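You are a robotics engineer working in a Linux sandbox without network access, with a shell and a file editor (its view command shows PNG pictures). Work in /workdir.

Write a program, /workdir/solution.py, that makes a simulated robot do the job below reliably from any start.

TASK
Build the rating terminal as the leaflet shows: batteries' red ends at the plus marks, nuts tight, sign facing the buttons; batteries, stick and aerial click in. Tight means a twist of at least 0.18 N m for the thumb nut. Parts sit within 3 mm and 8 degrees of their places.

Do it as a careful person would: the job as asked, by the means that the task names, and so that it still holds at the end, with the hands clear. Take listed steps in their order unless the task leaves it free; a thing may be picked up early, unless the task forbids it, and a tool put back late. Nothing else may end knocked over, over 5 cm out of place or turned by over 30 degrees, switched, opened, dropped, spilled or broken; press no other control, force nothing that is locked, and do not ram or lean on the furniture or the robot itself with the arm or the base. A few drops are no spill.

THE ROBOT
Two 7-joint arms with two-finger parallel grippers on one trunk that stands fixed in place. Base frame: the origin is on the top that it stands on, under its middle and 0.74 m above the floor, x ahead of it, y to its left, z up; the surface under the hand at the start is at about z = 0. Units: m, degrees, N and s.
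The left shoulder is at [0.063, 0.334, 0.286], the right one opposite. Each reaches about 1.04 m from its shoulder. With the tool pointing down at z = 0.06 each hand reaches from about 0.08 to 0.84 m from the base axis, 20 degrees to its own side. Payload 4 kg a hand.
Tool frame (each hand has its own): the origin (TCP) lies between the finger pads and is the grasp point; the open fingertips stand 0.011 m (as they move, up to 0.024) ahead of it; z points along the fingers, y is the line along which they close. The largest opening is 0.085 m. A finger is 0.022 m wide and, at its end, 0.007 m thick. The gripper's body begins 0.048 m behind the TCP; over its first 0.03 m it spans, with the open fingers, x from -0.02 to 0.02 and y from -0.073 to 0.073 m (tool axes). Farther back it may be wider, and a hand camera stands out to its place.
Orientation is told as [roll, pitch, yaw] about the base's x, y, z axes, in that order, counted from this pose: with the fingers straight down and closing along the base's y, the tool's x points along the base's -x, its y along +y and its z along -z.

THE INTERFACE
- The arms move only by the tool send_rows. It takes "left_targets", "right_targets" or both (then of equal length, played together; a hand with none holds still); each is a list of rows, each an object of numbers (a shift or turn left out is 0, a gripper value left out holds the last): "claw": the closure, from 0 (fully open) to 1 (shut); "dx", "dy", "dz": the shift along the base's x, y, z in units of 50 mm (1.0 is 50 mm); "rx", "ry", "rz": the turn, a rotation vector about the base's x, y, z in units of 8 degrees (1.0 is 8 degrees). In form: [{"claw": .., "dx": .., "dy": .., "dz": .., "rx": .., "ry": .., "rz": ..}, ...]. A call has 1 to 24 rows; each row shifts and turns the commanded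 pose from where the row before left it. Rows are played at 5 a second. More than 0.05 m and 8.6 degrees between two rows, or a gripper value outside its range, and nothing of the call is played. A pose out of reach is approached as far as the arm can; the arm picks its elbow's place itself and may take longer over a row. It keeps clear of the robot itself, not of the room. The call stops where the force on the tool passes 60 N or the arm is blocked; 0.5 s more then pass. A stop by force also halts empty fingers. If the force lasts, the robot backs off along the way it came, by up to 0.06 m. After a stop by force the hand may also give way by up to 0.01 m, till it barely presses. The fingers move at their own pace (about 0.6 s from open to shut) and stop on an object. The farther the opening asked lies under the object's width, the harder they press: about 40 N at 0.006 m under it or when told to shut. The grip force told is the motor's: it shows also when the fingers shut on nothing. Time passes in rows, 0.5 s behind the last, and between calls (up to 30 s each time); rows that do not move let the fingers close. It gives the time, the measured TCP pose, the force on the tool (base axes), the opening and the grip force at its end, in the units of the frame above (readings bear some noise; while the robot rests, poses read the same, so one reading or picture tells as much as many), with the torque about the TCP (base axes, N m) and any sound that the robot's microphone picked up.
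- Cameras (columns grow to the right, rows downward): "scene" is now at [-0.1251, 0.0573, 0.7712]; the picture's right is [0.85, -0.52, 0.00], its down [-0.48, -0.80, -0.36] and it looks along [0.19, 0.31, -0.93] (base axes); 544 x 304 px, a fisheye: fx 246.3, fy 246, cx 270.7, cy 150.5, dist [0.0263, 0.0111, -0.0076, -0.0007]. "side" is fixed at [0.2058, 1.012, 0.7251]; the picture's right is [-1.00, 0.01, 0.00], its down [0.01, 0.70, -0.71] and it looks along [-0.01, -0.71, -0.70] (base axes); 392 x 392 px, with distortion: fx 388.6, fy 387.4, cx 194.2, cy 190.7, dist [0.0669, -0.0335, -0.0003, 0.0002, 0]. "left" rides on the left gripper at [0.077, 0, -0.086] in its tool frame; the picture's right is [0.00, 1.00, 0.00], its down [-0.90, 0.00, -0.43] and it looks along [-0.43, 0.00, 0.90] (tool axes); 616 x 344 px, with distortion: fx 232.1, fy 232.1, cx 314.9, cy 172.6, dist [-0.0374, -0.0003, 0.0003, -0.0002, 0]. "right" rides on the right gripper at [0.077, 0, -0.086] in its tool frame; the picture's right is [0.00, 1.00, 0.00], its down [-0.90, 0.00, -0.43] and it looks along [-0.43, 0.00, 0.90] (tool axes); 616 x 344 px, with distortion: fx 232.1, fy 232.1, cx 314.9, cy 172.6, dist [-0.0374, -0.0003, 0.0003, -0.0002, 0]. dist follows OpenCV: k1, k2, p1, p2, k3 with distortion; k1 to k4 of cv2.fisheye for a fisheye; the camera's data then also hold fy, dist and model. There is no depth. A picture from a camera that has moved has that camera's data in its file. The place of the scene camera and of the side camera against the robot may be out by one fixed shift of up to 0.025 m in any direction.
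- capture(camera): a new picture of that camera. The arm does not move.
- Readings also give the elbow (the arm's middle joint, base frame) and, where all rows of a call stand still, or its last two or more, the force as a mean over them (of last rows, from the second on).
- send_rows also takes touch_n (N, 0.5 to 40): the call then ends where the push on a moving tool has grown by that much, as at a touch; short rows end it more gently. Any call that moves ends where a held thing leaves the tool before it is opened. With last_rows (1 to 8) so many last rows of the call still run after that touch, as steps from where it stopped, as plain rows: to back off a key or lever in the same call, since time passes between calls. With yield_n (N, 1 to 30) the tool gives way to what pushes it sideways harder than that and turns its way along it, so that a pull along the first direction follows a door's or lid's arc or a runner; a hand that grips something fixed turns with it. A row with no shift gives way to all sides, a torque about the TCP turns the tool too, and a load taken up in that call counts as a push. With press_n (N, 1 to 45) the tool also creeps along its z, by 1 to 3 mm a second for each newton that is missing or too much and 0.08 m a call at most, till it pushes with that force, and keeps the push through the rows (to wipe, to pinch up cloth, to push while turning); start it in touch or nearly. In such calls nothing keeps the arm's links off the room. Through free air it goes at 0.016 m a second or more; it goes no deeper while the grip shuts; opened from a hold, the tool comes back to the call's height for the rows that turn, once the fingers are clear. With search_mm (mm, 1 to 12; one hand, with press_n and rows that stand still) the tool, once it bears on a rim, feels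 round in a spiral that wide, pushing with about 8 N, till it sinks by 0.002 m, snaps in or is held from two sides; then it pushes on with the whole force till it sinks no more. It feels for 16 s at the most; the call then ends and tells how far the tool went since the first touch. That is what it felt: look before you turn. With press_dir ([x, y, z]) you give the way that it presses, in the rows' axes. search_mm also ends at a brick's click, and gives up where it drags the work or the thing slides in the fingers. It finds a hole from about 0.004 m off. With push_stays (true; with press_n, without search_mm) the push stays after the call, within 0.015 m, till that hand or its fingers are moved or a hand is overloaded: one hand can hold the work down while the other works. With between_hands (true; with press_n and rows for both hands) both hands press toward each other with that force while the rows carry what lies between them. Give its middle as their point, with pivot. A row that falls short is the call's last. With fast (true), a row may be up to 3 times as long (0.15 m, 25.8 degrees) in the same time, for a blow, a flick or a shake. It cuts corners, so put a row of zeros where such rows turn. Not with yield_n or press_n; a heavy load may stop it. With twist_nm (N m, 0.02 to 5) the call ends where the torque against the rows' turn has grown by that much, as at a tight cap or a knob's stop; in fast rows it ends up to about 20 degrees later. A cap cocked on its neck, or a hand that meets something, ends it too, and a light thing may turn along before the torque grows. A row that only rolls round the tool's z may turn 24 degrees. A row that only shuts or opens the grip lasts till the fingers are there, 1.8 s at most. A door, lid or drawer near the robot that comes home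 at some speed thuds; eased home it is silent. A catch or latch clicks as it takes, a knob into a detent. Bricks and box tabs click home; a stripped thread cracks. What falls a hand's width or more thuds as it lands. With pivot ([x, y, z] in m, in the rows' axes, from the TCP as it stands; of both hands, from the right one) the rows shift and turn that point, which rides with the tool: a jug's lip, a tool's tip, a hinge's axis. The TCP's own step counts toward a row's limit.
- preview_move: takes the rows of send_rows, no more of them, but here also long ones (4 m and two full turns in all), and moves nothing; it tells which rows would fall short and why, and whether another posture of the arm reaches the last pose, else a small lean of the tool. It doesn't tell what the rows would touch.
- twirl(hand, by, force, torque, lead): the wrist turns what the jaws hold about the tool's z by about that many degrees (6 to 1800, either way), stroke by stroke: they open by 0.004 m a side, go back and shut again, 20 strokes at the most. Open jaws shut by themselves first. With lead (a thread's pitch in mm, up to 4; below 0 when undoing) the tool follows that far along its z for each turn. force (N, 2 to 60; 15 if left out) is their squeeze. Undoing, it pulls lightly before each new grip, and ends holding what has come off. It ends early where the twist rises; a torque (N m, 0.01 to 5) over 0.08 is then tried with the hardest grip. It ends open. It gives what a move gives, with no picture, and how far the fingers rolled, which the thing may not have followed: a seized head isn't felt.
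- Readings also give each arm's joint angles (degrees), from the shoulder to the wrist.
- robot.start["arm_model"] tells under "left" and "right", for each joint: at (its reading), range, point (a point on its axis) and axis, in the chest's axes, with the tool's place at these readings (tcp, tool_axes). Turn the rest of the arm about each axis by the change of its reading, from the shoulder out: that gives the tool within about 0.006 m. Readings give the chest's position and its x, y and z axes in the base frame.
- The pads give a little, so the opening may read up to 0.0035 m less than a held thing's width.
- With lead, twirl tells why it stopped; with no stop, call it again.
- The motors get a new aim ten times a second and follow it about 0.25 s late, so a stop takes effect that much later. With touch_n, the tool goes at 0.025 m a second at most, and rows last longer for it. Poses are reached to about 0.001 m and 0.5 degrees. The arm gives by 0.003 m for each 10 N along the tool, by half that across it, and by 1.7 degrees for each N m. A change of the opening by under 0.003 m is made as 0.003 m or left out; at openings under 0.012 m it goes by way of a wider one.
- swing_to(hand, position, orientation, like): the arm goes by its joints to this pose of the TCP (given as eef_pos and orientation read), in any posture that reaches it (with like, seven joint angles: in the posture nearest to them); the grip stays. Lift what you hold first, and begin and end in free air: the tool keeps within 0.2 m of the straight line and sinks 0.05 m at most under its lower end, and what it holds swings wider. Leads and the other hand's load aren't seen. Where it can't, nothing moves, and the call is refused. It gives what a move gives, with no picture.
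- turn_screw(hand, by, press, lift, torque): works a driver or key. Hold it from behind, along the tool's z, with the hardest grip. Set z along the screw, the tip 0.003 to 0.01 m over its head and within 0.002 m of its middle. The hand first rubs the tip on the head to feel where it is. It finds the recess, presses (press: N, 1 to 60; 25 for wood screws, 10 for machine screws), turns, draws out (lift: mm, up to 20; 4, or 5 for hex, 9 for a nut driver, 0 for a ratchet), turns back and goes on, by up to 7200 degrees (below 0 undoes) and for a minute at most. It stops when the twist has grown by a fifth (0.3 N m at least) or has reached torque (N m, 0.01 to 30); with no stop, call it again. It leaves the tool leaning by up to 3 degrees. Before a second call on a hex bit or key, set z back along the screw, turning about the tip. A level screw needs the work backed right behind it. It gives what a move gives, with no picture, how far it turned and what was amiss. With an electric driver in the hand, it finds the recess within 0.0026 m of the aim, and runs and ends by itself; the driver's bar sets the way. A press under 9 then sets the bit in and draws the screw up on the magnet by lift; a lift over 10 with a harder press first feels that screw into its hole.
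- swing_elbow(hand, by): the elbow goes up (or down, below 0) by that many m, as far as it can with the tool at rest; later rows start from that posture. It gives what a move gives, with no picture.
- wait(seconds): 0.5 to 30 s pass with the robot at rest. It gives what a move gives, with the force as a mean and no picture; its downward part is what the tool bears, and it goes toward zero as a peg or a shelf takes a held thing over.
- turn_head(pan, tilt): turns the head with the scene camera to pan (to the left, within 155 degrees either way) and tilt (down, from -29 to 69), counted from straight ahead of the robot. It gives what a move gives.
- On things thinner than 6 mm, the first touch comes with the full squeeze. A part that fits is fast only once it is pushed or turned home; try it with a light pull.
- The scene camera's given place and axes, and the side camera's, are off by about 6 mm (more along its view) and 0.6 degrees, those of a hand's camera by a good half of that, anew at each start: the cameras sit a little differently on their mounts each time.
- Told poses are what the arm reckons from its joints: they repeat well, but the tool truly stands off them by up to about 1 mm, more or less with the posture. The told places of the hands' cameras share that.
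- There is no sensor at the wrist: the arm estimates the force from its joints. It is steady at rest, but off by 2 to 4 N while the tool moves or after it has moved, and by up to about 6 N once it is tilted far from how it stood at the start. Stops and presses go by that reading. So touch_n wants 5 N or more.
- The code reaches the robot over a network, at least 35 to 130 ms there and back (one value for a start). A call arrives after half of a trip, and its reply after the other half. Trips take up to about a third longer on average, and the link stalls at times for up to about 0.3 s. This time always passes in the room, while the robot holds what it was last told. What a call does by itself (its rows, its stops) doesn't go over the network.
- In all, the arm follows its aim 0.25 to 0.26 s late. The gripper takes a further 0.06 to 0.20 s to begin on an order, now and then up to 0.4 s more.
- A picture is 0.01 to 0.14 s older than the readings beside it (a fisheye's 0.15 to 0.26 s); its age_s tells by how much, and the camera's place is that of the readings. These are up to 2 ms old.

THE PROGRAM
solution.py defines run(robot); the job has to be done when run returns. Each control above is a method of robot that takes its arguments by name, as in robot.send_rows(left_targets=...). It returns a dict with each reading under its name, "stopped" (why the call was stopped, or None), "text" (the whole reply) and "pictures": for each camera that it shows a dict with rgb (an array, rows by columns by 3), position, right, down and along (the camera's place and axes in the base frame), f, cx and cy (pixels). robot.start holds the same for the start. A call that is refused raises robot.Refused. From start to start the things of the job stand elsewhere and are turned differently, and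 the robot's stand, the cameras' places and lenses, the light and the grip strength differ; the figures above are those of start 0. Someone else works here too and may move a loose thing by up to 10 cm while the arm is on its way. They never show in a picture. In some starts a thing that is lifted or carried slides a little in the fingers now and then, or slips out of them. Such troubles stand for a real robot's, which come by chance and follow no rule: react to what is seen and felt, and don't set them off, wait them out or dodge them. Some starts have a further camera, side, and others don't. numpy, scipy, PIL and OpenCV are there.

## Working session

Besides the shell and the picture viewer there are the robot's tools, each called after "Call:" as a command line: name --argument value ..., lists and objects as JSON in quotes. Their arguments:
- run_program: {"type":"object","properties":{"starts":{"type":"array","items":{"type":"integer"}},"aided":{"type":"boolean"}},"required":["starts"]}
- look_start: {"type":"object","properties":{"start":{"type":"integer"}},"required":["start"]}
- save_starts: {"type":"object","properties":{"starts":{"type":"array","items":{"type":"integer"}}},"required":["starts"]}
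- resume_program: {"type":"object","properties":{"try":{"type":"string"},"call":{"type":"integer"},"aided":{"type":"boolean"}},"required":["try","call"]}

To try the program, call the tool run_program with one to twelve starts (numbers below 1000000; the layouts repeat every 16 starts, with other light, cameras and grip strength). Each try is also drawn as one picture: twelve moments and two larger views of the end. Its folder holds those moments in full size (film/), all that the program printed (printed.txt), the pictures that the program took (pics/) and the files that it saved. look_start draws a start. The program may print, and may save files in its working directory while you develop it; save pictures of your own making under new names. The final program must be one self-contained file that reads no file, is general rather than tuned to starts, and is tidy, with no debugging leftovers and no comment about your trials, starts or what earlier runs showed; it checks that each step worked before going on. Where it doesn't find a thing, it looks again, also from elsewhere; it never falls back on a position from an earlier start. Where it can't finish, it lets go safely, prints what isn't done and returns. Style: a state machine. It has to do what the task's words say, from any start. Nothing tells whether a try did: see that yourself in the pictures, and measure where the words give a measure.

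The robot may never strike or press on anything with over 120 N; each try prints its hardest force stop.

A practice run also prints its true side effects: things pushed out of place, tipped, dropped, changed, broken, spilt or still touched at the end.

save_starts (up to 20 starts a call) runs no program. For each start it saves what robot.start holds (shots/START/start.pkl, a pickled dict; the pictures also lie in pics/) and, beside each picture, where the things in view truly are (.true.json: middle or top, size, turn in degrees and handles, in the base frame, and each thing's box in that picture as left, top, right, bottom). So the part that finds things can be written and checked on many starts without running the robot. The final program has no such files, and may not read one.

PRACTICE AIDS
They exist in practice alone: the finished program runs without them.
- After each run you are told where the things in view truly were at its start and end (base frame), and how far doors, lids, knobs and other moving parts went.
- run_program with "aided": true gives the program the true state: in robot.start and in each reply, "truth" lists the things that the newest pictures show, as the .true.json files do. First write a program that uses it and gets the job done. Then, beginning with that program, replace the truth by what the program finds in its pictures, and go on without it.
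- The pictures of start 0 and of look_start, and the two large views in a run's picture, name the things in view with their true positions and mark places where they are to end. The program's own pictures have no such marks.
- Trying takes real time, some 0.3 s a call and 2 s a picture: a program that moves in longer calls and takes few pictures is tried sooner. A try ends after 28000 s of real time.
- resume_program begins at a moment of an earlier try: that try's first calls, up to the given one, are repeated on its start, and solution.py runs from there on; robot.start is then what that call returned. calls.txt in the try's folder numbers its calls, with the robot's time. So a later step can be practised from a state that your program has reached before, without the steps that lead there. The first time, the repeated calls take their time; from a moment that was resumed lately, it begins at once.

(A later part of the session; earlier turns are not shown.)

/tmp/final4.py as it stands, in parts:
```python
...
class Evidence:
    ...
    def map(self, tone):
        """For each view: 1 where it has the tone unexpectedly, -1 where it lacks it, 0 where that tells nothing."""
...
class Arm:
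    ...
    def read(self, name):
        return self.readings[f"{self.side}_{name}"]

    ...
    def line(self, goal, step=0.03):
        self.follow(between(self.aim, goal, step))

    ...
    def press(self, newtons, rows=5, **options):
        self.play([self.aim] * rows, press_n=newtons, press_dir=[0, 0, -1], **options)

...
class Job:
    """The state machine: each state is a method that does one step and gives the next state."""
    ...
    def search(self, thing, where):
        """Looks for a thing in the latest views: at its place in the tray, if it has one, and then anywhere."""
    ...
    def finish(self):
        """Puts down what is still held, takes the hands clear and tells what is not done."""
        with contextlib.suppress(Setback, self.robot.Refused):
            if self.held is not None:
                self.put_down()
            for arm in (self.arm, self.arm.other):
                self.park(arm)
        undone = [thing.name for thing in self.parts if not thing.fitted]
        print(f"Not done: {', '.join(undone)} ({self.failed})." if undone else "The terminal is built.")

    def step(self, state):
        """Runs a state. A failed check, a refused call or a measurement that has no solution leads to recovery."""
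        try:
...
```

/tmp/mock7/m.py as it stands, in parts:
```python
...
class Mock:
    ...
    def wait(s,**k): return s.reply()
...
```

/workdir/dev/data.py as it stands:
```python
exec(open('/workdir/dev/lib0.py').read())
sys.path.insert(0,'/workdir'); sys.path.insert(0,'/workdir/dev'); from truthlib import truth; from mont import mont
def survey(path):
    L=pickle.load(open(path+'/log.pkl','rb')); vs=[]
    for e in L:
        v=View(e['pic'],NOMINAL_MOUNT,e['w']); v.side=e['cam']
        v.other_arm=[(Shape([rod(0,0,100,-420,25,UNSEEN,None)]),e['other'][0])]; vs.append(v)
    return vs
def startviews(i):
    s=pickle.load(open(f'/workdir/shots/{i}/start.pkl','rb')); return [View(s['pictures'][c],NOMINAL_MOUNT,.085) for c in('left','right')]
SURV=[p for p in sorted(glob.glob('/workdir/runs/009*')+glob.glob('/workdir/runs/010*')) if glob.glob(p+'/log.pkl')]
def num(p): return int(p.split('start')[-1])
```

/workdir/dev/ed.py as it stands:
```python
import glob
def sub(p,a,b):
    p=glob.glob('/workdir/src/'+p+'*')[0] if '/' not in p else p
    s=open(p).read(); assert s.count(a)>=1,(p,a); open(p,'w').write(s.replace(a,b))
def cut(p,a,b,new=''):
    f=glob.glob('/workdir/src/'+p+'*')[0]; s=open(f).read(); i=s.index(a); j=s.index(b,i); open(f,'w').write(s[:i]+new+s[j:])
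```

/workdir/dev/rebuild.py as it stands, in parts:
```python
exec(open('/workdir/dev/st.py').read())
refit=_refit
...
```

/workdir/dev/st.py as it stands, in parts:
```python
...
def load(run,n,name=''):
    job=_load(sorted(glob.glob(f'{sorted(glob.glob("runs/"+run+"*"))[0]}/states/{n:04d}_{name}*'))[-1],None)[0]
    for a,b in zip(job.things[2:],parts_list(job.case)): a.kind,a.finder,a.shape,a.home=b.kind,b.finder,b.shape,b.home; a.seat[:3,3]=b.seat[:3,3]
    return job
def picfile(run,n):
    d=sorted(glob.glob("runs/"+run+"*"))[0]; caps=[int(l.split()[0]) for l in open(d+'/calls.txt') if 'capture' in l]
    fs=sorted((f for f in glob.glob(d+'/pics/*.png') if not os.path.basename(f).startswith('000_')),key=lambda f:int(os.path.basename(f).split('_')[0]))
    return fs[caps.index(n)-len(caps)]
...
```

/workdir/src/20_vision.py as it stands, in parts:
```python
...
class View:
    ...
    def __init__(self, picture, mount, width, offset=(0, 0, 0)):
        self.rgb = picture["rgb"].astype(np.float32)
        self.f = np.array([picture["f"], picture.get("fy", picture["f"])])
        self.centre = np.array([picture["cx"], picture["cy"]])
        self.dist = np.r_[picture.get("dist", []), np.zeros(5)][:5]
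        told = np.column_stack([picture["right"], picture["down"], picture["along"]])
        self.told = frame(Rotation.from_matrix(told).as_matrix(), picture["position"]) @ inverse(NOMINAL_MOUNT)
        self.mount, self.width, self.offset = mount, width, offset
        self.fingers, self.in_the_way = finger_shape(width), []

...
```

View /workdir/runs/070_start202/film.png

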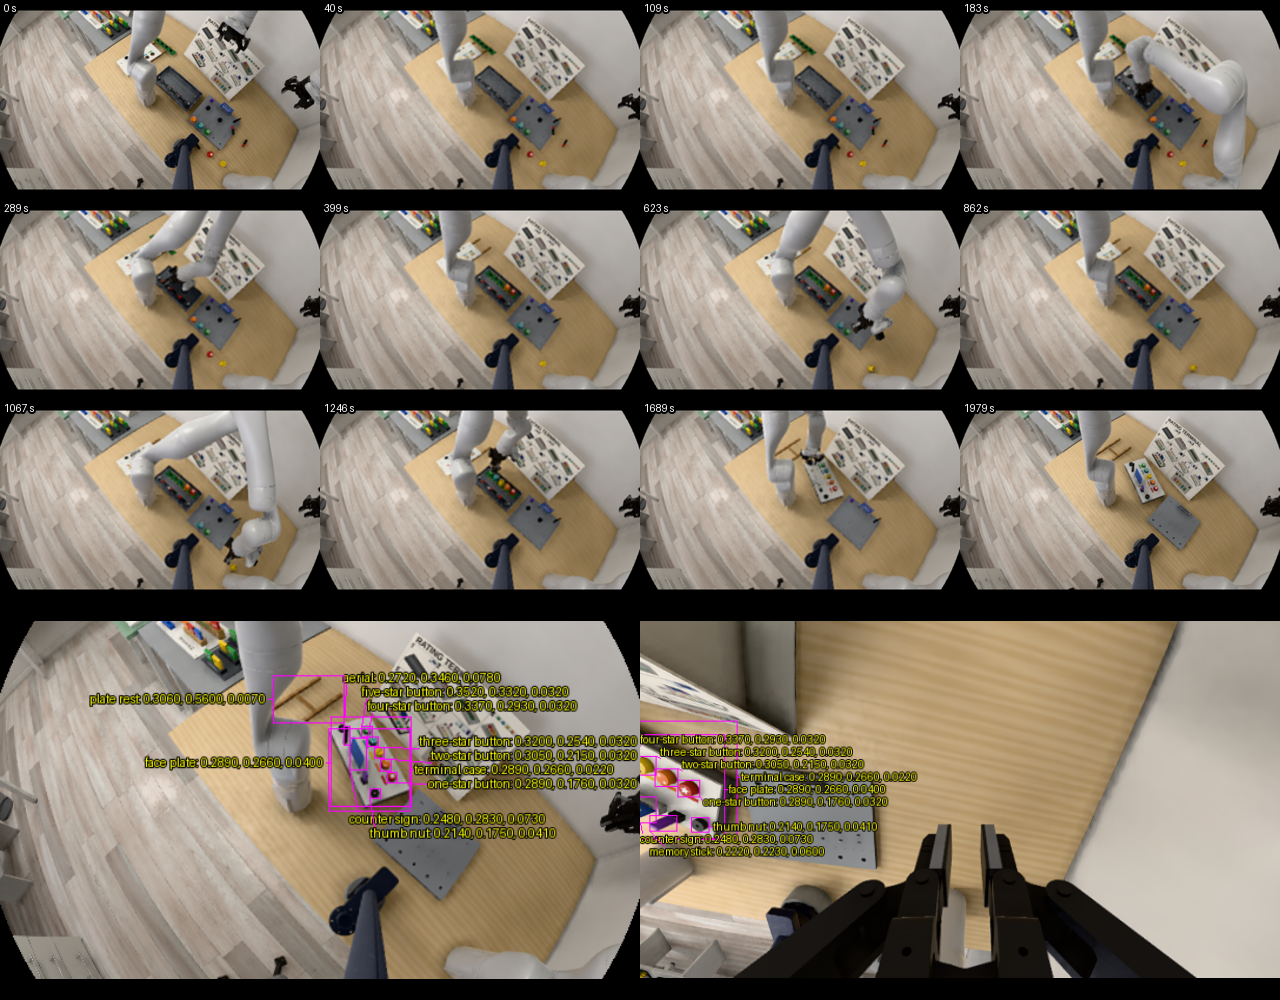

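```bash
cd /workdir && cat > dev/batt.py <<'EOF'
"""For each try of a run: the picture after the third battery, before the board (warped to the case's frame)."""
import sys, glob, json, re, numpy as np, cv2
run = sys.argv[1]
cases = dict(zip(sys.argv[3::4], [tuple(map(float, sys.argv[i:i+3])) for i in range(4, len(sys.argv), 4)]))
tiles = []
for start, (cx, cy, yaw) in cases.items():
    d = f'runs/{run}_start{start}'
    best = []
    a = np.radians(yaw); R = np.array([[np.cos(a), -np.sin(a)], [np.sin(a), np.cos(a)]])
    u, v = np.meshgrid(np.linspace(-.14, .14, 420), np.linspace(.075, -.075, 225))
    P = np.dstack([np.dstack([u, v]) @ R.T + (cx, cy), np.full(u.shape, .022)])
    for f in sorted(glob.glob(d + '/pics/*.json')):
        if 'scene' in f or 'side' in f: continue
        p = json.load(open(f))
        q = (P - p['position']) @ np.array([p['right'], p['down'], p['along']]).T
        if q[..., 2].min() < .03: continue
        x, y = q[..., 0] / q[..., 2], q[..., 1] / q[..., 2]
        k = 1 + p['dist'][0] * (x * x + y * y)
        px, py = p['f'] * x * k + p['cx'], p['f'] * y * k + p['cy']
        inside = ((px > 0) & (px < 616) & (py > 0) & (py < 250))[20:100, 60:360].mean()
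        if inside < .97 or p['position'][2] > .36: continue
        im = cv2.remap(cv2.imread(f[:-4] + 'png'), px.astype('f4'), py.astype('f4'), cv2.INTER_LINEAR)
        b, g, r = im[35:85].astype(int).transpose(2, 0, 1)
        red = (r > 1.6 * g + 10) & (r > 1.5 * b)
        counts = [red[:, s:s + 100].sum() for s in (60, 160, 260)]
        n = int(re.search(r'/(\d+)_', f[f.index('pics'):]).group(1))
        best.append((min(counts), n, im))
    _, n, im = max(best, key=lambda t: t[0])
    cv2.putText(im, f'{start} #{n}', (3, 16), 0, .6, (255, 0, 255), 2)
    tiles.append(im)
tiles += [tiles[0] * 0] * (-len(tiles) % 3)
cv2.imwrite(sys.argv[2], np.vstack([np.hstack(tiles[i:i + 3]) for i in range(0, len(tiles), 3)]))
EOF
python dev/batt.py 070 v/a.png 196 .305 .258 -91 197 .32 .218 73 198 .302 .066 101 199 .275 .289 0 200 .245 .167 -94 201 .293 .235 85 202 .227 .257 92 203 .269 .262 -96 205 .28 .27 -84 206 .252 .167 -91 207 .273 .259 -86 208 .303 .271 -71
```

```text
(no output)
```

View /workdir/v/a.png

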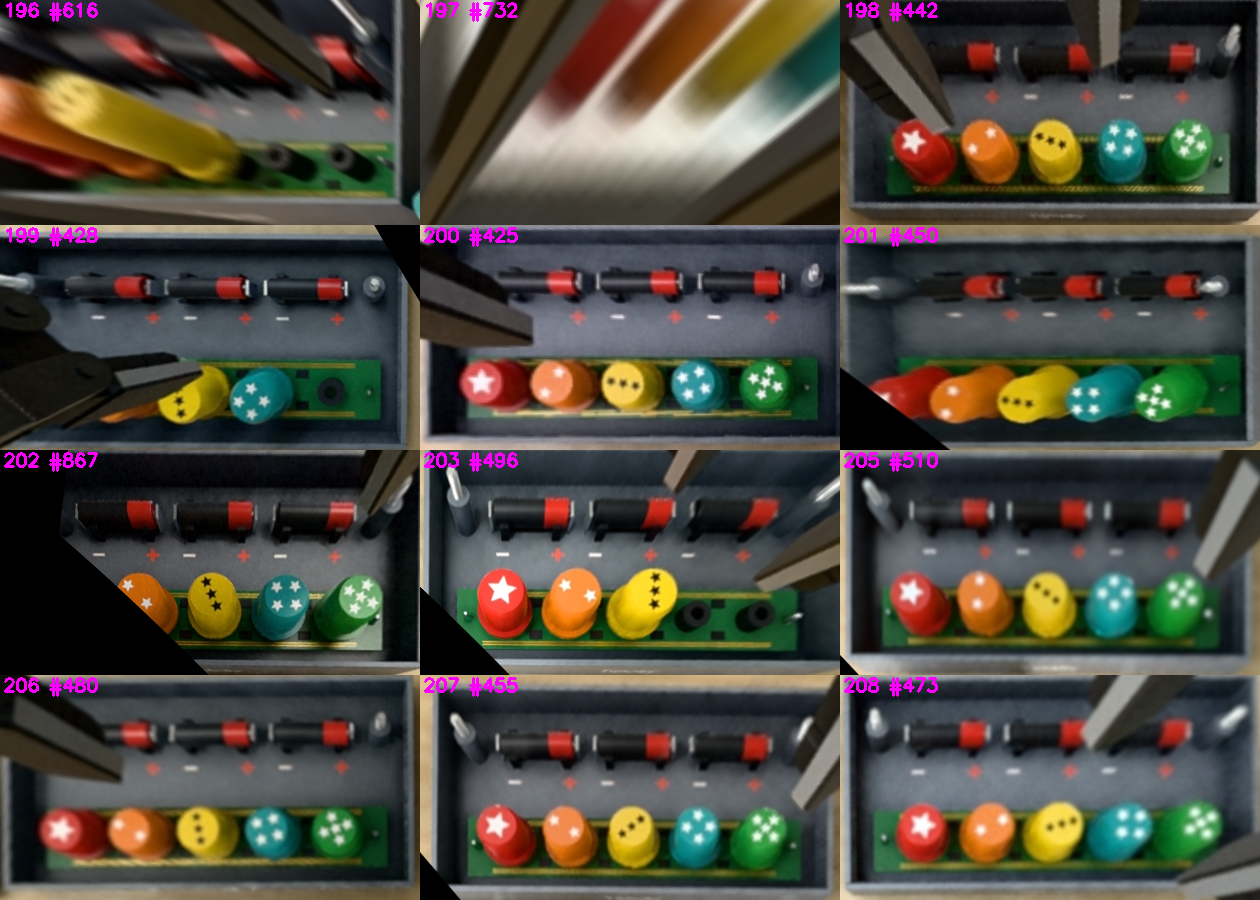

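```bash
cd /workdir && cat > dev/events.py <<'EOF'
import sys; A=sys.argv[:]
exec(open('/workdir/dev/st.py').read())
rows=[]
for spec in A[2:]:
    run,n=spec.split(':'); n=int(n)
    caps=[(int(l.split()[0]),float(l.split()[1])) for l in open('runs/'+run+'/calls.txt') if 'capture' in l]
    pick=[c for c in caps if c[0]<n][-2:]+[c for c in caps if c[0]>n][:3]
    ims=[]
    for k,t in pick:
        f=picfile(run,k); im=cv2.resize(cv2.imread(f),None,fx=.5,fy=.5,interpolation=cv2.INTER_AREA); p=json.load(open(f[:-3]+'json'))
        cv2.putText(im,f'{run[-3:]} #{k}{"<" if k<n else ">"} {t:.0f}s {f.split("_")[-1][0]} z{p["position"][2]:.2f}',(3,14),0,.5,(255,0,255),1); ims.append(im)
    rows.append(np.hstack(ims))
cv2.imwrite(A[1],np.vstack(rows))
EOF
python dev/events.py v/b.png 070_start196:346 070_start196:372 070_start197:141 070_start197:629 070_start197:819 070_start201:403 070_start201:464 070_start205:323
sed -i 's/if inside < .97 or/if inside < .97 or int(f.split("\/")[-1].split("_")[0]) > int(__import__("os").environ.get("BEFORE", 9999)) or/' dev/batt.py; BEFORE=600 python dev/batt.py 070 v/a.png 197 .32 .218 73
```

```text
(no output)
```

View /workdir/v/b.png

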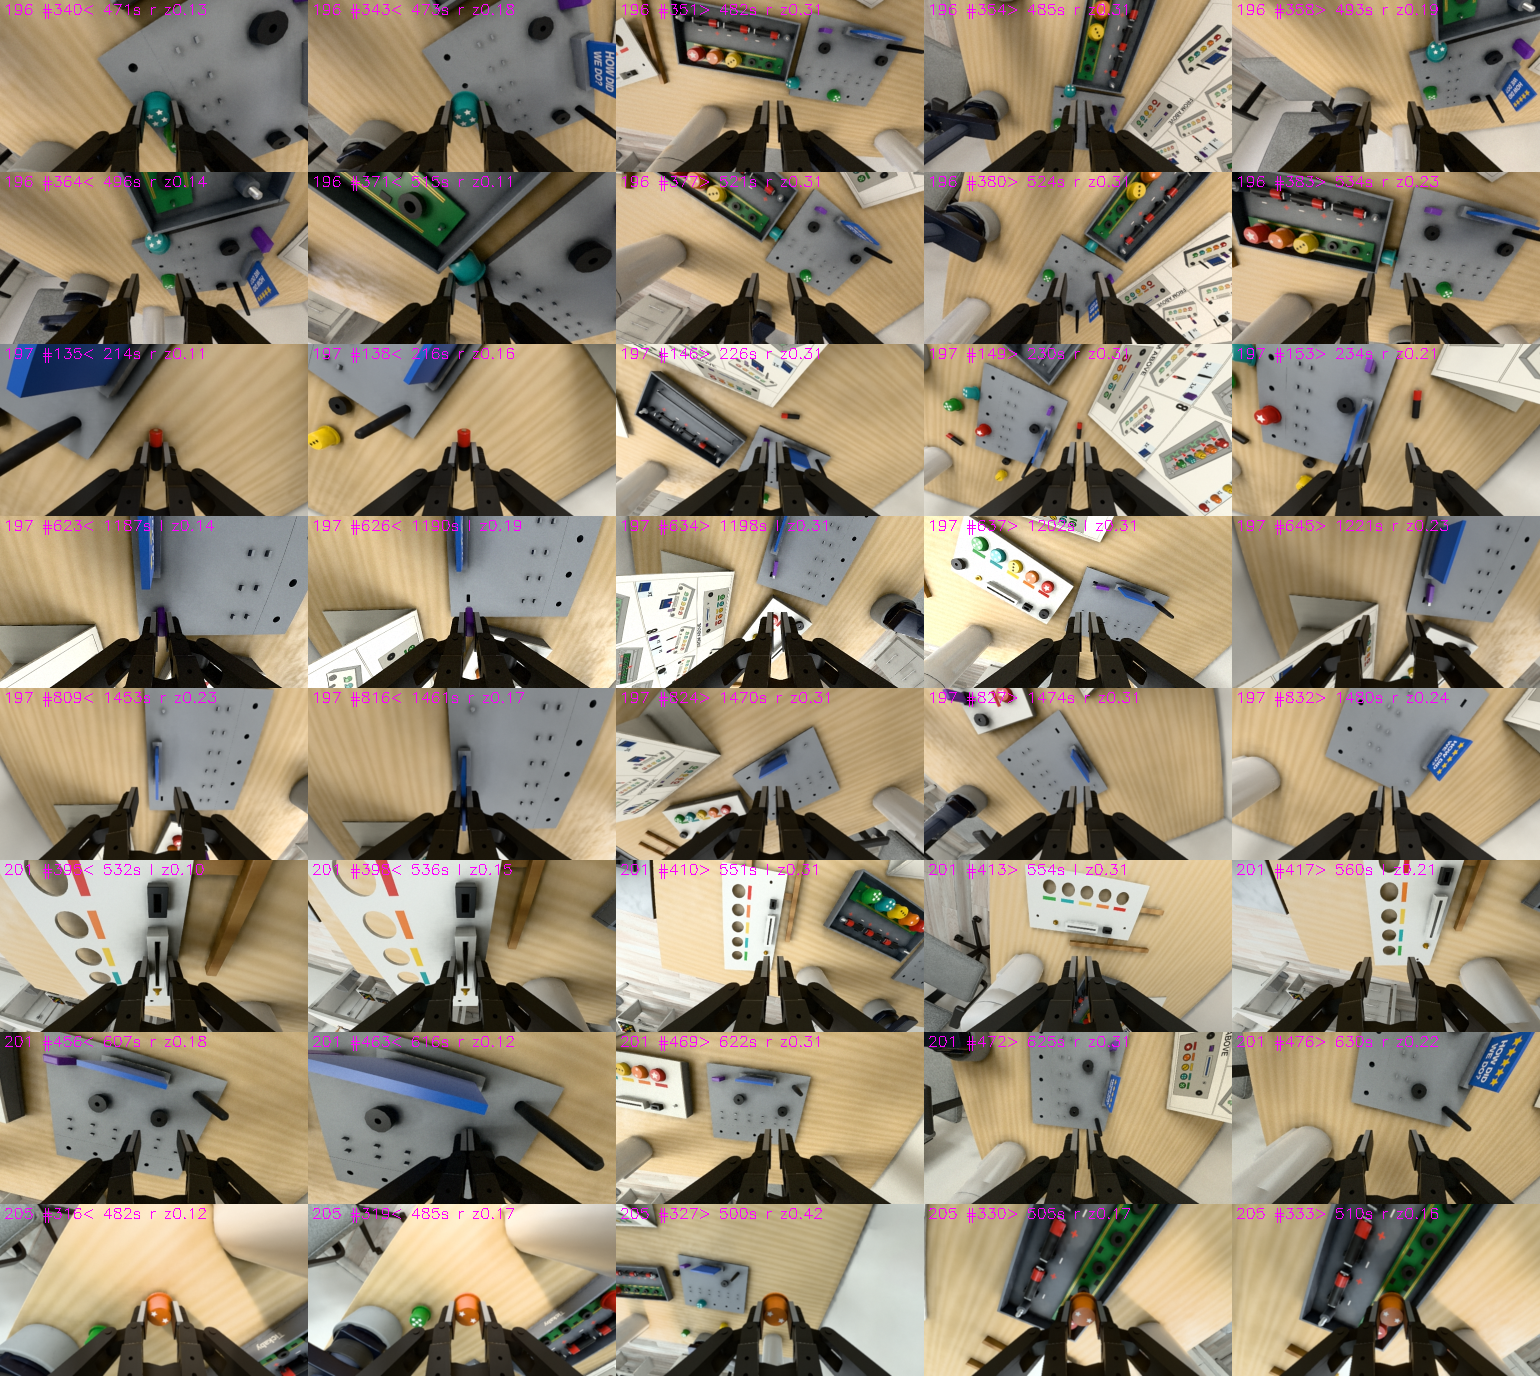

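View /workdir/v/a.png

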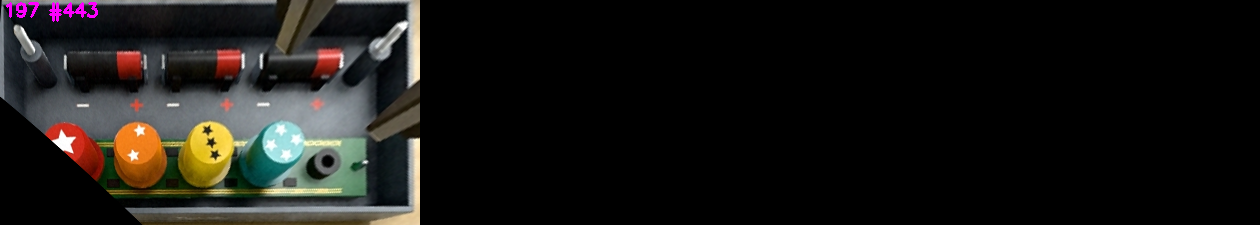

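```bash
cd /workdir && grep -c "hardest press" runs/068_start179/log.txt; grep -n "hardest press" runs/068_start179/log.txt | cut -c1-220 | tail -3; wc -l runs/068_start179/log.txt; cat dev/harness.py | head -90; cat dev/w1.py | head -50
```

```text
493
749:   #763 1334.3 l 9 {} z 200.9 F [-0.6, 0.4, 0.8] w 0.016 0.1 hardest press of base, trunk or arm so far: 67 N
750:   #766 1337.5 l 12 {} z 201.3 F [0.5, 0.0, -0.7] w 0.016 0.0 hardest press of base, trunk or arm so far: 67 N
758:   #769 1344.3 l 8 {} z 330.4 F [-0.3, -0.4, -1.0] w 0.016 0.0 hardest press of base, trunk or arm so far: 67 N
758 runs/068_start179/log.txt

# ======================= dev harness (not part of the final program)
import pickle, sys, types, io, os, glob, time
_G=globals(); _m=types.ModuleType('sol'); _m.__dict__.update(_G); sys.modules['sol']=_m
for _v in list(_G.values()):
    if isinstance(_v,type) and _v.__module__==__name__: _v.__module__='sol'
np.set_printoptions(precision=2,suppress=True,linewidth=200)
_LOG=open('log.txt','w')
_ELB=open('elbow.txt','w')
def log(*a): print(*a,file=_LOG,flush=True)
def _consts():
    c={}
    for k,v in _G.items():
        if isinstance(v,(Shape,Flat,Small,Kind)) or k in ("stick_plug","sign_print"): c[k]=v
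    return c
class _Spy:
    def __init__(s,r): s._r=r; s.start=r.start; s.Refused=r.Refused; s.n=0; s.t=r.start['time']; s.last=None; s.j={}; s.bad=0; s.truth=r.start.get('truth')
    def __getattr__(s,name):
        def f(**k):
            s.n+=1
            try: r=getattr(s._r,name)(**k)
            except s.Refused as e: log('   REFUSED',name,e); raise
            s.t=r.get('time',s.t)
            s.j={a:r.get(a+'_joint angles',s.j.get(a)) for a in('left','right')}
            if name not in('capture','preview_move'): print(s.n,name,*[(a[0],r[a+'_elbow'],s.j[a]) for a in ('left','right')],file=_ELB,flush=True)
            if r.get('truth'): s.truth=r['truth']
            if name=='capture': s.last=s.n; return r
            extra=[l for l in r['text'].split('\n') if l and not l.startswith(('stops so far','left joints','right joints','left_','right_','chest','head','time','truth','every row'))]
            extra=[l.split(';')[0].replace('the force on the tool changed by as much as was asked','TOUCH') if 'as was asked' in l else l for l in extra]
            opt={a:b for a,b in k.items() if not a.endswith('targets') and a!='press_dir'}
            h=k.get('hand') or ('left' if 'left_targets' in k else 'right')
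            rows=k.get(h+'_targets',[]); claw=rows and 'claw' in rows[-1]
            if name=='preview_move':
                s.bad+=bool(extra)
                if extra and s.bad%10==1: log(f'   #{s.n} preview({s.bad})',str(extra)[str(extra).find('('):][:90],s.j.get(h))
            elif name=='swing_to' and not extra: log(f'   #{s.n} swing {h[0]}',np.round(k['like']),np.round(np.array(s.j[h])-k['like']),np.round((np.array(r[h+'_eef_pos'])-k['position'])*1e3,1))
            elif name=='twirl': log(f'   #{s.n} twirl',round(k['by']),'z',r[h+'_eef_pos'][2],*extra,s.j[h])
            elif _STATE=='tighten' and not extra: print(round(r[h+'_torque'][2],2),end=' ',file=_LOG)
            elif extra or (opt and _STATE!='pick') or (claw and rows[-1]['claw']>.99) or VERBOSE:
                log(f'   #{s.n} {s.t} {h[0]} {name if name!="send_rows" else len(rows)}',opt,'z',round(r[h+'_eef_pos'][2]*1e3,1),'F',r[h+'_wrist_force'],*([np.array(r[h+'_eef_pos'][:2])*1e3,'M',r[h+'_torque']] if VERBOSE else []),'w',r[h+'_grip_width'],r[h+'_grasp_force'],*extra,*([r[h+'_joint angles']] if VERBOSE else []))
            return r
        return f
def _save(job,state):
    if state.__name__ not in SAVE: return
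    ids={id(v):k for k,v in _consts().items()}; ids[id(job.robot)]='ROBOT'
    class P(pickle.Pickler):
        def persistent_id(s,o): return ids.get(id(o))
    os.makedirs('states',exist_ok=True)
    tones={id(v):v.__dict__.pop('tones',None) for v in job.views}
    for v in job.views: v.rgb=v.rgb.astype(np.uint8)
    P(open(f'states/{job.robot.n:04d}_{state.__name__}.pkl','wb')).dump((job,state.__name__,job.robot.n))
    for v in job.views:
        v.rgb=v.rgb.astype(np.float32)
        if tones[id(v)] is not None: v.tones=tones[id(v)]
def _load(path,robot):
    c=dict(_consts(),ROBOT=robot)
    class U(pickle.Unpickler):
        def persistent_load(s,k): return c[k]
        def find_class(s,m,n): n={'Printed':'Marked'}.get(n,n); return Exception if n=='Refused' else _G[n] if n in _G and m=='sol' else super().find_class(m,n)
    job,name,n=U(open(path,'rb')).load()
    for v in job.views: v.rgb=v.rgb.astype(np.float32); v.__dict__.setdefault('in_the_way',v.__dict__.get('other_arm'))
    job.left.other,job.right.other=job.right,job.left; job.set_parking(); [a.__dict__.setdefault("barred",[]) for a in job.arms]; [t.__dict__.setdefault(k,0) for t in job.things for k in ('searches','misses')]
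    return job,name,n
SAVE=('drag_case','draw_out','survey','calibrate','find_parts','choose','pick','align','insert','tighten','release','finish','inspect','recover','push_home')
_fit=fit; _refit=refit; _SPY=None; _STATE=''
def refit(views,shape,T,others,leeway,about=None):
    T2,q=_refit(views,shape,T,others,leeway,about)
    A=about if about is not None else frame(None,carry(T,shape.middle)); d=to_twist(inverse(A)@T2@inverse(T)@A)
    if _SPY and not sys._getframe(1).f_code.co_name=="confirm": log(f'     fit#{_SPY.last} {"held" if about is not None else "seat" if leeway is SETTLED else "guide"} q={q:.2f} d',np.round(d[:3]*1e3,1),np.round(np.degrees(d[3:]),1))
    return T2,q
_travel=Arm.travel
def _tr(s,goal,bodies,load=np.zeros((0,4)),onward=()):
    try: _travel(s,goal,bodies,load,onward)
    except NoWay as e:
        if _SPY and 'no way' in str(e):
            ws=list(itertools.islice(s.ways(s.aim,goal,np.concatenate([hand_balls(round(s.width,3)),load]),bodies),13))
            if getattr(s,'_nw',None)!=_SPY.n: log('     noway',s.side,len(ws),'ways',s.aim[:3,3],round(heading(s.aim)[0]),'->',goal[:3,3],round(heading(goal)[0]),np.array(s.postures([s.aim,goal])).T.ravel(),np.round(s.read('joint angles')))
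            s._nw=_SPY.n; os.makedirs('states',exist_ok=True); pickle.dump((s.side,s.aim,goal,[T for _,T in bodies],load,list(onward),dict(s.readings,pictures=0)),open(f'states/{_SPY.n:04d}_noway.pk','wb'))
        raise
Arm.travel=_tr
def _truth(job,t):
    if t is None or t.pose is None: return ''
    c=carry(t.pose,t.shape.middle); s=f'{c*1e3} tip{angle(t.pose[:3,2],EZ):.0f}'
    tr=job.robot.truth
    if tr:
        x=min(tr,key=lambda x:length(c-x['centre'])); s+=f' | {x["name"]} {np.round((x["centre"]-c)*1e3,1)} t{x["tilt"]}'
    return s
def run(robot):
    global _SPY,_STATE
    _SPY=spy=_Spy(robot)
exec(open('/workdir/dev/lib0.py').read())
ims=[]
for i in range(16):
    s=pickle.load(open(f'shots/{i}/start.pkl','rb'))
    X,Y=np.meshgrid(np.arange(.9,-.15,-.005),np.arange(1.1,-.9,-.005),indexing='ij')
    P=np.stack([X,Y,0*X],-1); acc=np.zeros(X.shape+(3,)); got=np.zeros(X.shape,bool)
    for c in ('right','left'):
        v=View(s['pictures'][c],NOMINAL_MOUNT,.085); px=v.project(P); ok=v.inside(px,1)&~got
        hid=cast(v.hiding,v.eye,unit(P[ok]-v.eye))[2]>=0; ok[ok]=~hid
        acc[ok]=v.sample(px)[ok]; got|=ok
    p=s['pictures']['scene']; R=np.column_stack([p['right'],p['down'],p['along']]); q=(P-p['position'])@R
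    K=np.array([[p['f'],0,p['cx']],[0,p['fy'],p['cy']],[0,0,1]])
    px=cv2.fisheye.projectPoints(q.reshape(-1,1,3),np.zeros(3),np.zeros(3),K,np.array(p['dist']))[0].reshape(X.shape+(2,)).astype(np.float32)
    sc=cv2.remap(p['rgb'],px[...,0],px[...,1],cv2.INTER_LINEAR); acc[~got]=sc[~got]*.8
    im=np.clip(acc,0,255).astype(np.uint8)[:,:,::-1].copy()
    for y in (-.4,-.6,-.8,.9): j=int((1.1-y)/.005); cv2.line(im,(j,0),(j,12),(255,0,255)); cv2.line(im,(j,100),(j,106),(255,0,255))
    cv2.putText(im,str(i),(4,16),0,.6,(255,0,255),2); ims.append(im)
sys.path.insert(0,'dev'); from mont import mont
mont(ims,'v/a.png',1,4)
```

```bash
cd /workdir && cp /tmp/final4.py keep/final4.py && cp /tmp/final4.py solution.py && cat >> solution.py <<'EOF'


_run = run


def run(robot):
    if robot.start["time"] < 1:
        return _run(robot)
    text = robot.wait(seconds=0.5)["text"]
    print([line for line in text.splitlines() if not line.startswith(("left", "right", "chest", "head"))])
EOF
python -m py_compile solution.py && rm -rf __pycache__; for d in runs/070_*; do echo $d $(tail -1 $d/calls.txt); done
```

```text
runs/070_start196 947 1737.5 s send_rows
runs/070_start197 885 1550.8 s send_rows
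runs/070_start198 669 1221.8 s send_rows
runs/070_start199 770 1422.0 s send_rows
runs/070_start200 705 1293.0 s send_rows
runs/070_start201 731 1331.0 s send_rows
runs/070_start202 1082 1979.1 s send_rows
runs/070_start203 766 1442.7 s send_rows
runs/070_start205 917 1700.9 s send_rows
runs/070_start206 690 1290.1 s send_rows
runs/070_start207 677 1236.5 s send_rows
runs/070_start208 689 1231.1 s send_rows
```

Call:
resume_program --try "070_start207" --call 677

```text
start 207: the program ran to its end; ended at 1238 s after 1 calls; force stops 1, the hardest at 60 N; side effects: none; picture: runs/071_start207/film.png
truly, at the start (base frame, m): terminal case middle [0.273, 0.259, 0.022], turned -86.0 degrees; switch board middle [0.383, 0.571, 0.02], turned -95.0 degrees; face plate middle [0.231, 0.583, 0.024], turned 85.0 degrees; one-star button middle [0.094, -0.006, 0.015], turned -46.0 degrees; two-star button middle [0.232, 0.062, 0.02], turned -91.0 degrees; three-star button middle [0.113, -0.105, 0.015], turned -22.0 degrees; four-star button middle [0.053, 0.117, 0.015], turned -28.0 degrees; five-star button middle [0.231, -0.038, 0.02], turned -91.0 degrees; counter sign middle [0.396, -0.039, 0.05], turned -91.0 degrees; battery middle [0.147, 0.14, 0.007], turned -147.0 degrees; battery middle [0.393, 0.233, 0.007], turned -17.0 degrees; battery middle [0.39, 0.175, 0.007], turned -49.0 degrees; thumb nut middle [0.34, 0.006, 0.019], turned -91.0 degrees; thumb nut middle [0.339, -0.084, 0.019], turned -91.0 degrees; memory stick middle [0.387, 0.051, 0.025], turned -91.0 degrees; aerial middle [0.386, -0.129, 0.052], turned -91.0 degrees
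truly, at the end (base frame, m): terminal case middle [0.273, 0.259, 0.022], turned -86.0 degrees; switch board middle [0.239, 0.257, 0.018], turned -86.0 degrees; face plate middle [0.272, 0.259, 0.04], turned -86.0 degrees; one-star button middle [0.233, 0.341, 0.032], turned -103.0 degrees; two-star button middle [0.236, 0.299, 0.032], turned -72.0 degrees; three-star button middle [0.239, 0.257, 0.032], turned -3.0 degrees; four-star button middle [0.241, 0.215, 0.032], turned -39.0 degrees; five-star button middle [0.244, 0.173, 0.032], turned -86.0 degrees; counter sign middle [0.316, 0.262, 0.073], turned -86.0 degrees; battery middle [0.313, 0.195, 0.019], turned -87.0 degrees; battery middle [0.304, 0.329, 0.019], turned -86.0 degrees; battery middle [0.308, 0.262, 0.019], turned -87.0 degrees; thumb nut middle [0.316, 0.149, 0.041], turned -82.0 degrees; thumb nut middle [0.301, 0.375, 0.041], turned -70.0 degrees; memory stick middle [0.313, 0.329, 0.06], turned -87.0 degrees; aerial middle [0.322, 0.195, 0.078], turned -57.0 degrees
['time: 1237.5', 'stops so far: 1, the hardest at 60 N']
```

Call:
resume_program --try "068_start179" --call 32

```text
start 179: the program ran to its end; ended at 36 s after 1 calls; force stops 0; side effects: none; picture: runs/072_start179/film.png
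truly, at the start (base frame, m): terminal case middle [0.242, 0.405, 0.022], turned -100.0 degrees; switch board middle [0.396, 0.703, 0.02], turned -89.0 degrees; face plate middle [0.209, 0.749, 0.025], turned -172.0 degrees; one-star button middle [0.215, 0.025, 0.02], turned -90.0 degrees; two-star button middle [0.107, 0.253, 0.015], turned 16.0 degrees; three-star button middle [0.088, -0.053, 0.015], turned -139.0 degrees; four-star button middle [0.215, 0.125, 0.02], turned -90.0 degrees; five-star button middle [0.025, 0.151, 0.015], turned 33.0 degrees; counter sign middle [0.38, 0.075, 0.05], turned -90.0 degrees; battery middle [0.412, 0.267, 0.007], turned -108.0 degrees; battery middle [0.368, 0.337, 0.007], turned -83.0 degrees; battery middle [0.452, 0.032, 0.007], turned -25.0 degrees; thumb nut middle [0.323, 0.12, 0.019], turned -90.0 degrees; thumb nut middle [0.326, -0.021, 0.019], turned -106.0 degrees; memory stick middle [0.37, 0.165, 0.025], turned -90.0 degrees; aerial middle [0.37, -0.015, 0.052], turned -90.0 degrees
truly, at the end (base frame, m): terminal case middle [0.242, 0.405, 0.022], turned -100.0 degrees; switch board middle [0.396, 0.703, 0.02], turned -89.0 degrees; face plate middle [0.209, 0.749, 0.025], turned -172.0 degrees; one-star button middle [0.215, 0.025, 0.02], turned -90.0 degrees; two-star button middle [0.107, 0.253, 0.015], turned 16.0 degrees; three-star button middle [0.088, -0.053, 0.015], turned -139.0 degrees; four-star button middle [0.215, 0.125, 0.02], turned -90.0 degrees; five-star button middle [0.025, 0.151, 0.015], turned 33.0 degrees; counter sign middle [0.38, 0.075, 0.05], turned -90.0 degrees; battery middle [0.412, 0.267, 0.007], turned -108.0 degrees; battery middle [0.368, 0.337, 0.007], turned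 -83.0 degrees; battery middle [0.452, 0.032, 0.007], turned -25.0 degrees; thumb nut middle [0.323, 0.12, 0.019], turned -90.0 degrees; thumb nut middle [0.326, -0.021, 0.019], turned -106.0 degrees; memory stick middle [0.37, 0.165, 0.025], turned -90.0 degrees; aerial middle [0.37, -0.015, 0.052], turned -90.0 degrees
['time: 36.4', 'hardest press of base, trunk or arm so far: 67 N', 'stops so far: 1']
```

Call:
resume_program --try "070_start205" --call 917

```text
start 205: the program ran to its end; ended at 1702 s after 1 calls; force stops 0; side effects: none; picture: runs/073_start205/film.png
truly, at the start (base frame, m): terminal case middle [0.281, 0.27, 0.022], turned -84.0 degrees; switch board middle [0.321, 0.584, 0.02], turned -98.0 degrees; face plate middle [0.195, 0.601, 0.024], turned -98.0 degrees; one-star button middle [0.233, -0.101, 0.02], turned -90.0 degrees; two-star button middle [0.064, 0.191, 0.015], turned -125.0 degrees; three-star button middle [0.122, -0.09, 0.015], turned -127.0 degrees; four-star button middle [0.234, -0.001, 0.02], turned -90.0 degrees; five-star button middle [0.043, 0.097, 0.015], turned -51.0 degrees; counter sign middle [0.398, -0.052, 0.05], turned -90.0 degrees; battery middle [0.471, 0.058, 0.007], turned 94.0 degrees; battery middle [0.158, -0.191, 0.007], turned -127.0 degrees; battery middle [0.152, 0.077, 0.007], turned -126.0 degrees; thumb nut middle [0.348, 0.086, 0.012], turned 179.0 degrees; thumb nut middle [0.341, -0.097, 0.019], turned -90.0 degrees; memory stick middle [0.389, 0.038, 0.025], turned -90.0 degrees; aerial middle [0.388, -0.142, 0.052], turned -90.0 degrees
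truly, at the end (base frame, m): terminal case middle [0.28, 0.27, 0.022], turned -84.0 degrees; switch board middle [0.247, 0.266, 0.018], turned -84.0 degrees; face plate middle [0.281, 0.27, 0.04], turned -84.0 degrees; one-star button middle [0.238, 0.35, 0.032], turned -174.0 degrees; two-star button middle [0.243, 0.308, 0.032], turned 45.0 degrees; three-star button middle [0.247, 0.266, 0.032], turned -76.0 degrees; four-star button middle [0.251, 0.224, 0.032], turned -38.0 degrees; five-star button middle [0.256, 0.182, 0.032], turned -75.0 degrees; counter sign middle [0.325, 0.276, 0.073], turned -84.0 degrees; battery middle [0.324, 0.208, 0.019], turned -84.0 degrees; battery middle [0.309, 0.341, 0.019], turned -84.0 degrees; battery middle [0.316, 0.274, 0.019], turned -84.0 degrees; thumb nut middle [0.329, 0.162, 0.041], turned -163.0 degrees; thumb nut middle [0.304, 0.386, 0.041], turned -158.0 degrees; memory stick middle [0.319, 0.343, 0.06], turned -84.0 degrees; aerial middle [0.334, 0.209, 0.078], turned -54.0 degrees
['time: 1702.0']
```

Call:
resume_program --try "070_start196" --call 947

```text
start 196: the program ran to its end; ended at 1739 s after 1 calls; force stops 0; side effects: none; picture: runs/074_start196/film.png
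truly, at the start (base frame, m): terminal case middle [0.305, 0.256, 0.022], turned -91.0 degrees; switch board middle [0.361, 0.526, 0.02], turned -87.0 degrees; face plate middle [0.206, 0.604, 0.022], turned 115.0 degrees; one-star button middle [0.042, 0.072, 0.015], turned -179.0 degrees; two-star button middle [0.105, 0.058, 0.015], turned -18.0 degrees; three-star button middle [0.131, -0.147, 0.015], turned 149.0 degrees; four-star button middle [0.215, 0.025, 0.02], turned -90.0 degrees; five-star button middle [0.215, -0.025, 0.02], turned -90.0 degrees; counter sign middle [0.38, -0.025, 0.05], turned -90.0 degrees; battery middle [0.129, 0.229, 0.007], turned 129.0 degrees; battery middle [0.321, -0.211, 0.007], turned 94.0 degrees; battery middle [0.275, 0.052, 0.019], turned 173.0 degrees; thumb nut middle [0.334, 0.05, 0.019], turned 5.0 degrees; thumb nut middle [0.333, -0.108, 0.019], turned 16.0 degrees; memory stick middle [0.37, 0.065, 0.025], turned -90.0 degrees; aerial middle [0.37, -0.115, 0.052], turned -90.0 degrees
truly, at the end (base frame, m): terminal case middle [0.305, 0.259, 0.022], turned -91.0 degrees; switch board middle [0.27, 0.259, 0.018], turned -91.0 degrees; face plate middle [0.304, 0.259, 0.04], turned -91.0 degrees; one-star button middle [0.272, 0.343, 0.032], turned -79.0 degrees; two-star button middle [0.271, 0.301, 0.032], turned -29.0 degrees; three-star button middle [0.27, 0.259, 0.032], turned 175.0 degrees; four-star button middle [0.269, 0.217, 0.032], turned -62.0 degrees; five-star button middle [0.268, 0.175, 0.032], turned -75.0 degrees; counter sign middle [0.35, 0.258, 0.074], turned -91.0 degrees; battery middle [0.339, 0.191, 0.019], turned -92.0 degrees; battery middle [0.342, 0.325, 0.019], turned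 -90.0 degrees; battery middle [0.341, 0.258, 0.02], turned -93.0 degrees; thumb nut middle [0.338, 0.145, 0.041], turned -16.0 degrees; thumb nut middle [0.343, 0.371, 0.041], turned 29.0 degrees; memory stick middle [0.352, 0.325, 0.06], turned -91.0 degrees; aerial middle [0.348, 0.191, 0.078], turned -62.0 degrees
['time: 1738.6']
```

```bash
ls -ld --time-style=full-iso /workdir/runs/07[0-4]_start{207,205,196,179} 2>/dev/null
```

```text
drwxr-xr-x 4 agent agent 4096 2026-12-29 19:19:22.384831756 +0000 /workdir/runs/070_start196
drwxr-xr-x 4 agent agent 4096 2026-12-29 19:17:06.784825273 +0000 /workdir/runs/070_start205
drwxr-xr-x 4 agent agent 4096 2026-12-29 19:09:54.408804603 +0000 /workdir/runs/070_start207
drwxr-xr-x 3 agent agent 4096 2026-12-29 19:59:19.592946357 +0000 /workdir/runs/071_start207
drwxr-xr-x 3 agent agent 4096 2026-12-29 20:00:57.700951047 +0000 /workdir/runs/072_start179
drwxr-xr-x 3 agent agent 4096 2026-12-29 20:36:10.901052072 +0000 /workdir/runs/073_start205
drwxr-xr-x 3 agent agent 4096 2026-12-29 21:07:49.421142833 +0000 /workdir/runs/074_start196
```

```bash
cd /workdir && cp /tmp/final4.py solution.py && cp -r src /tmp/src_bak22 && python - <<'EOF'
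exec(open('dev/ed.py').read())
sub('40', '''else "The terminal is built.")
''', '''else "The terminal is built.")
        for newtons in re.findall(r"hardest press.*: (\\d+) N", self.arm.readings["text"]):
            print(f"On the way an arm pressed on something with up to {newtons} N.")
''')
sub('40', '"""Puts down what is still held, takes the hands clear and tells what is not done."""',
          '"""Puts down what is still held, takes the hands clear and tells what is not done or went amiss."""')
EOF
cat src/[0-4]*.py > solution.py && python -m py_compile solution.py && diff /tmp/final4.py solution.py; awk 'length>140' solution.py | wc -l
python - <<'EOF'
import pickle, types, solution
print("text" in pickle.load(open('shots/0/start.pkl','rb')))
for text in ("time: 36.4\nhardest press of base, trunk or arm so far: 67 N\nstops so far: 1", "time: 1237.5\nstops so far: 1, the hardest at 60 N"):
    arm = types.SimpleNamespace(readings={"text": text}, other=None)
    solution.Job.finish(types.SimpleNamespace(held=None, arm=arm, park=lambda a: None, parts=[], failed=None)); print('--')
EOF
rm -rf __pycache__; cp solution.py /tmp/final5.py; cp solution.py keep/final5.py
```

```text
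2538c2538
<         """Puts down what is still held, takes the hands clear and tells what is not done."""
---
>         """Puts down what is still held, takes the hands clear and tells what is not done or went amiss."""
2545a2546,2547
>         for newtons in re.findall(r"hardest press.*: (\d+) N", self.arm.readings["text"]):
>             print(f"On the way an arm pressed on something with up to {newtons} N.")
0
True
Traceback (most recent call last):
  File "<stdin>", line 5, in <module>
  File "/workdir/solution.py", line 2539, in finish
    with contextlib.suppress(Setback, self.robot.Refused):
                                      ^^^^^^^^^^
AttributeError: 'types.SimpleNamespace' object has no attribute 'robot'
```

```bash
cd /workdir && python - <<'EOF'
import types, solution
for text in ("time: 36.4\nhardest press of base, trunk or arm so far: 67 N\nstops so far: 1", "time: 1237.5\nstops so far: 1, the hardest at 60 N"):
    arm = types.SimpleNamespace(readings={"text": text}, other=None)
    solution.Job.finish(types.SimpleNamespace(robot=types.SimpleNamespace(Refused=KeyError), held=None, arm=arm, park=lambda a: None, parts=[], failed=None)); print('--')
EOF
rm -rf __pycache__; cmp solution.py /tmp/final5.py && tail -25 solution.py
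```

```text
The terminal is built.
On the way an arm pressed on something with up to 67 N.
--
The terminal is built.
--
        with contextlib.suppress(Setback, self.robot.Refused):
            if self.held is not None:
                self.put_down()
            for arm in (self.arm, self.arm.other):
                self.park(arm)
        undone = [thing.name for thing in self.parts if not thing.fitted]
        print(f"Not done: {', '.join(undone)} ({self.failed})." if undone else "The terminal is built.")
        for newtons in re.findall(r"hardest press.*: (\d+) N", self.arm.readings["text"]):
            print(f"On the way an arm pressed on something with up to {newtons} N.")

    def step(self, state):
        """Runs a state. A failed check, a refused call or a measurement that has no solution leads to recovery."""
        try:
            return state()
        except (Setback, self.robot.Refused, ValueError) as setback:
            self.failed, thing = setback, self.part or self.case
            thing.tries += 1
            return self.recover if thing.tries <= PATIENCE else self.finish


def run(robot):
    job = Job(robot)
    state = job.rise
    while state is not None:
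        state = job.step(state)
```

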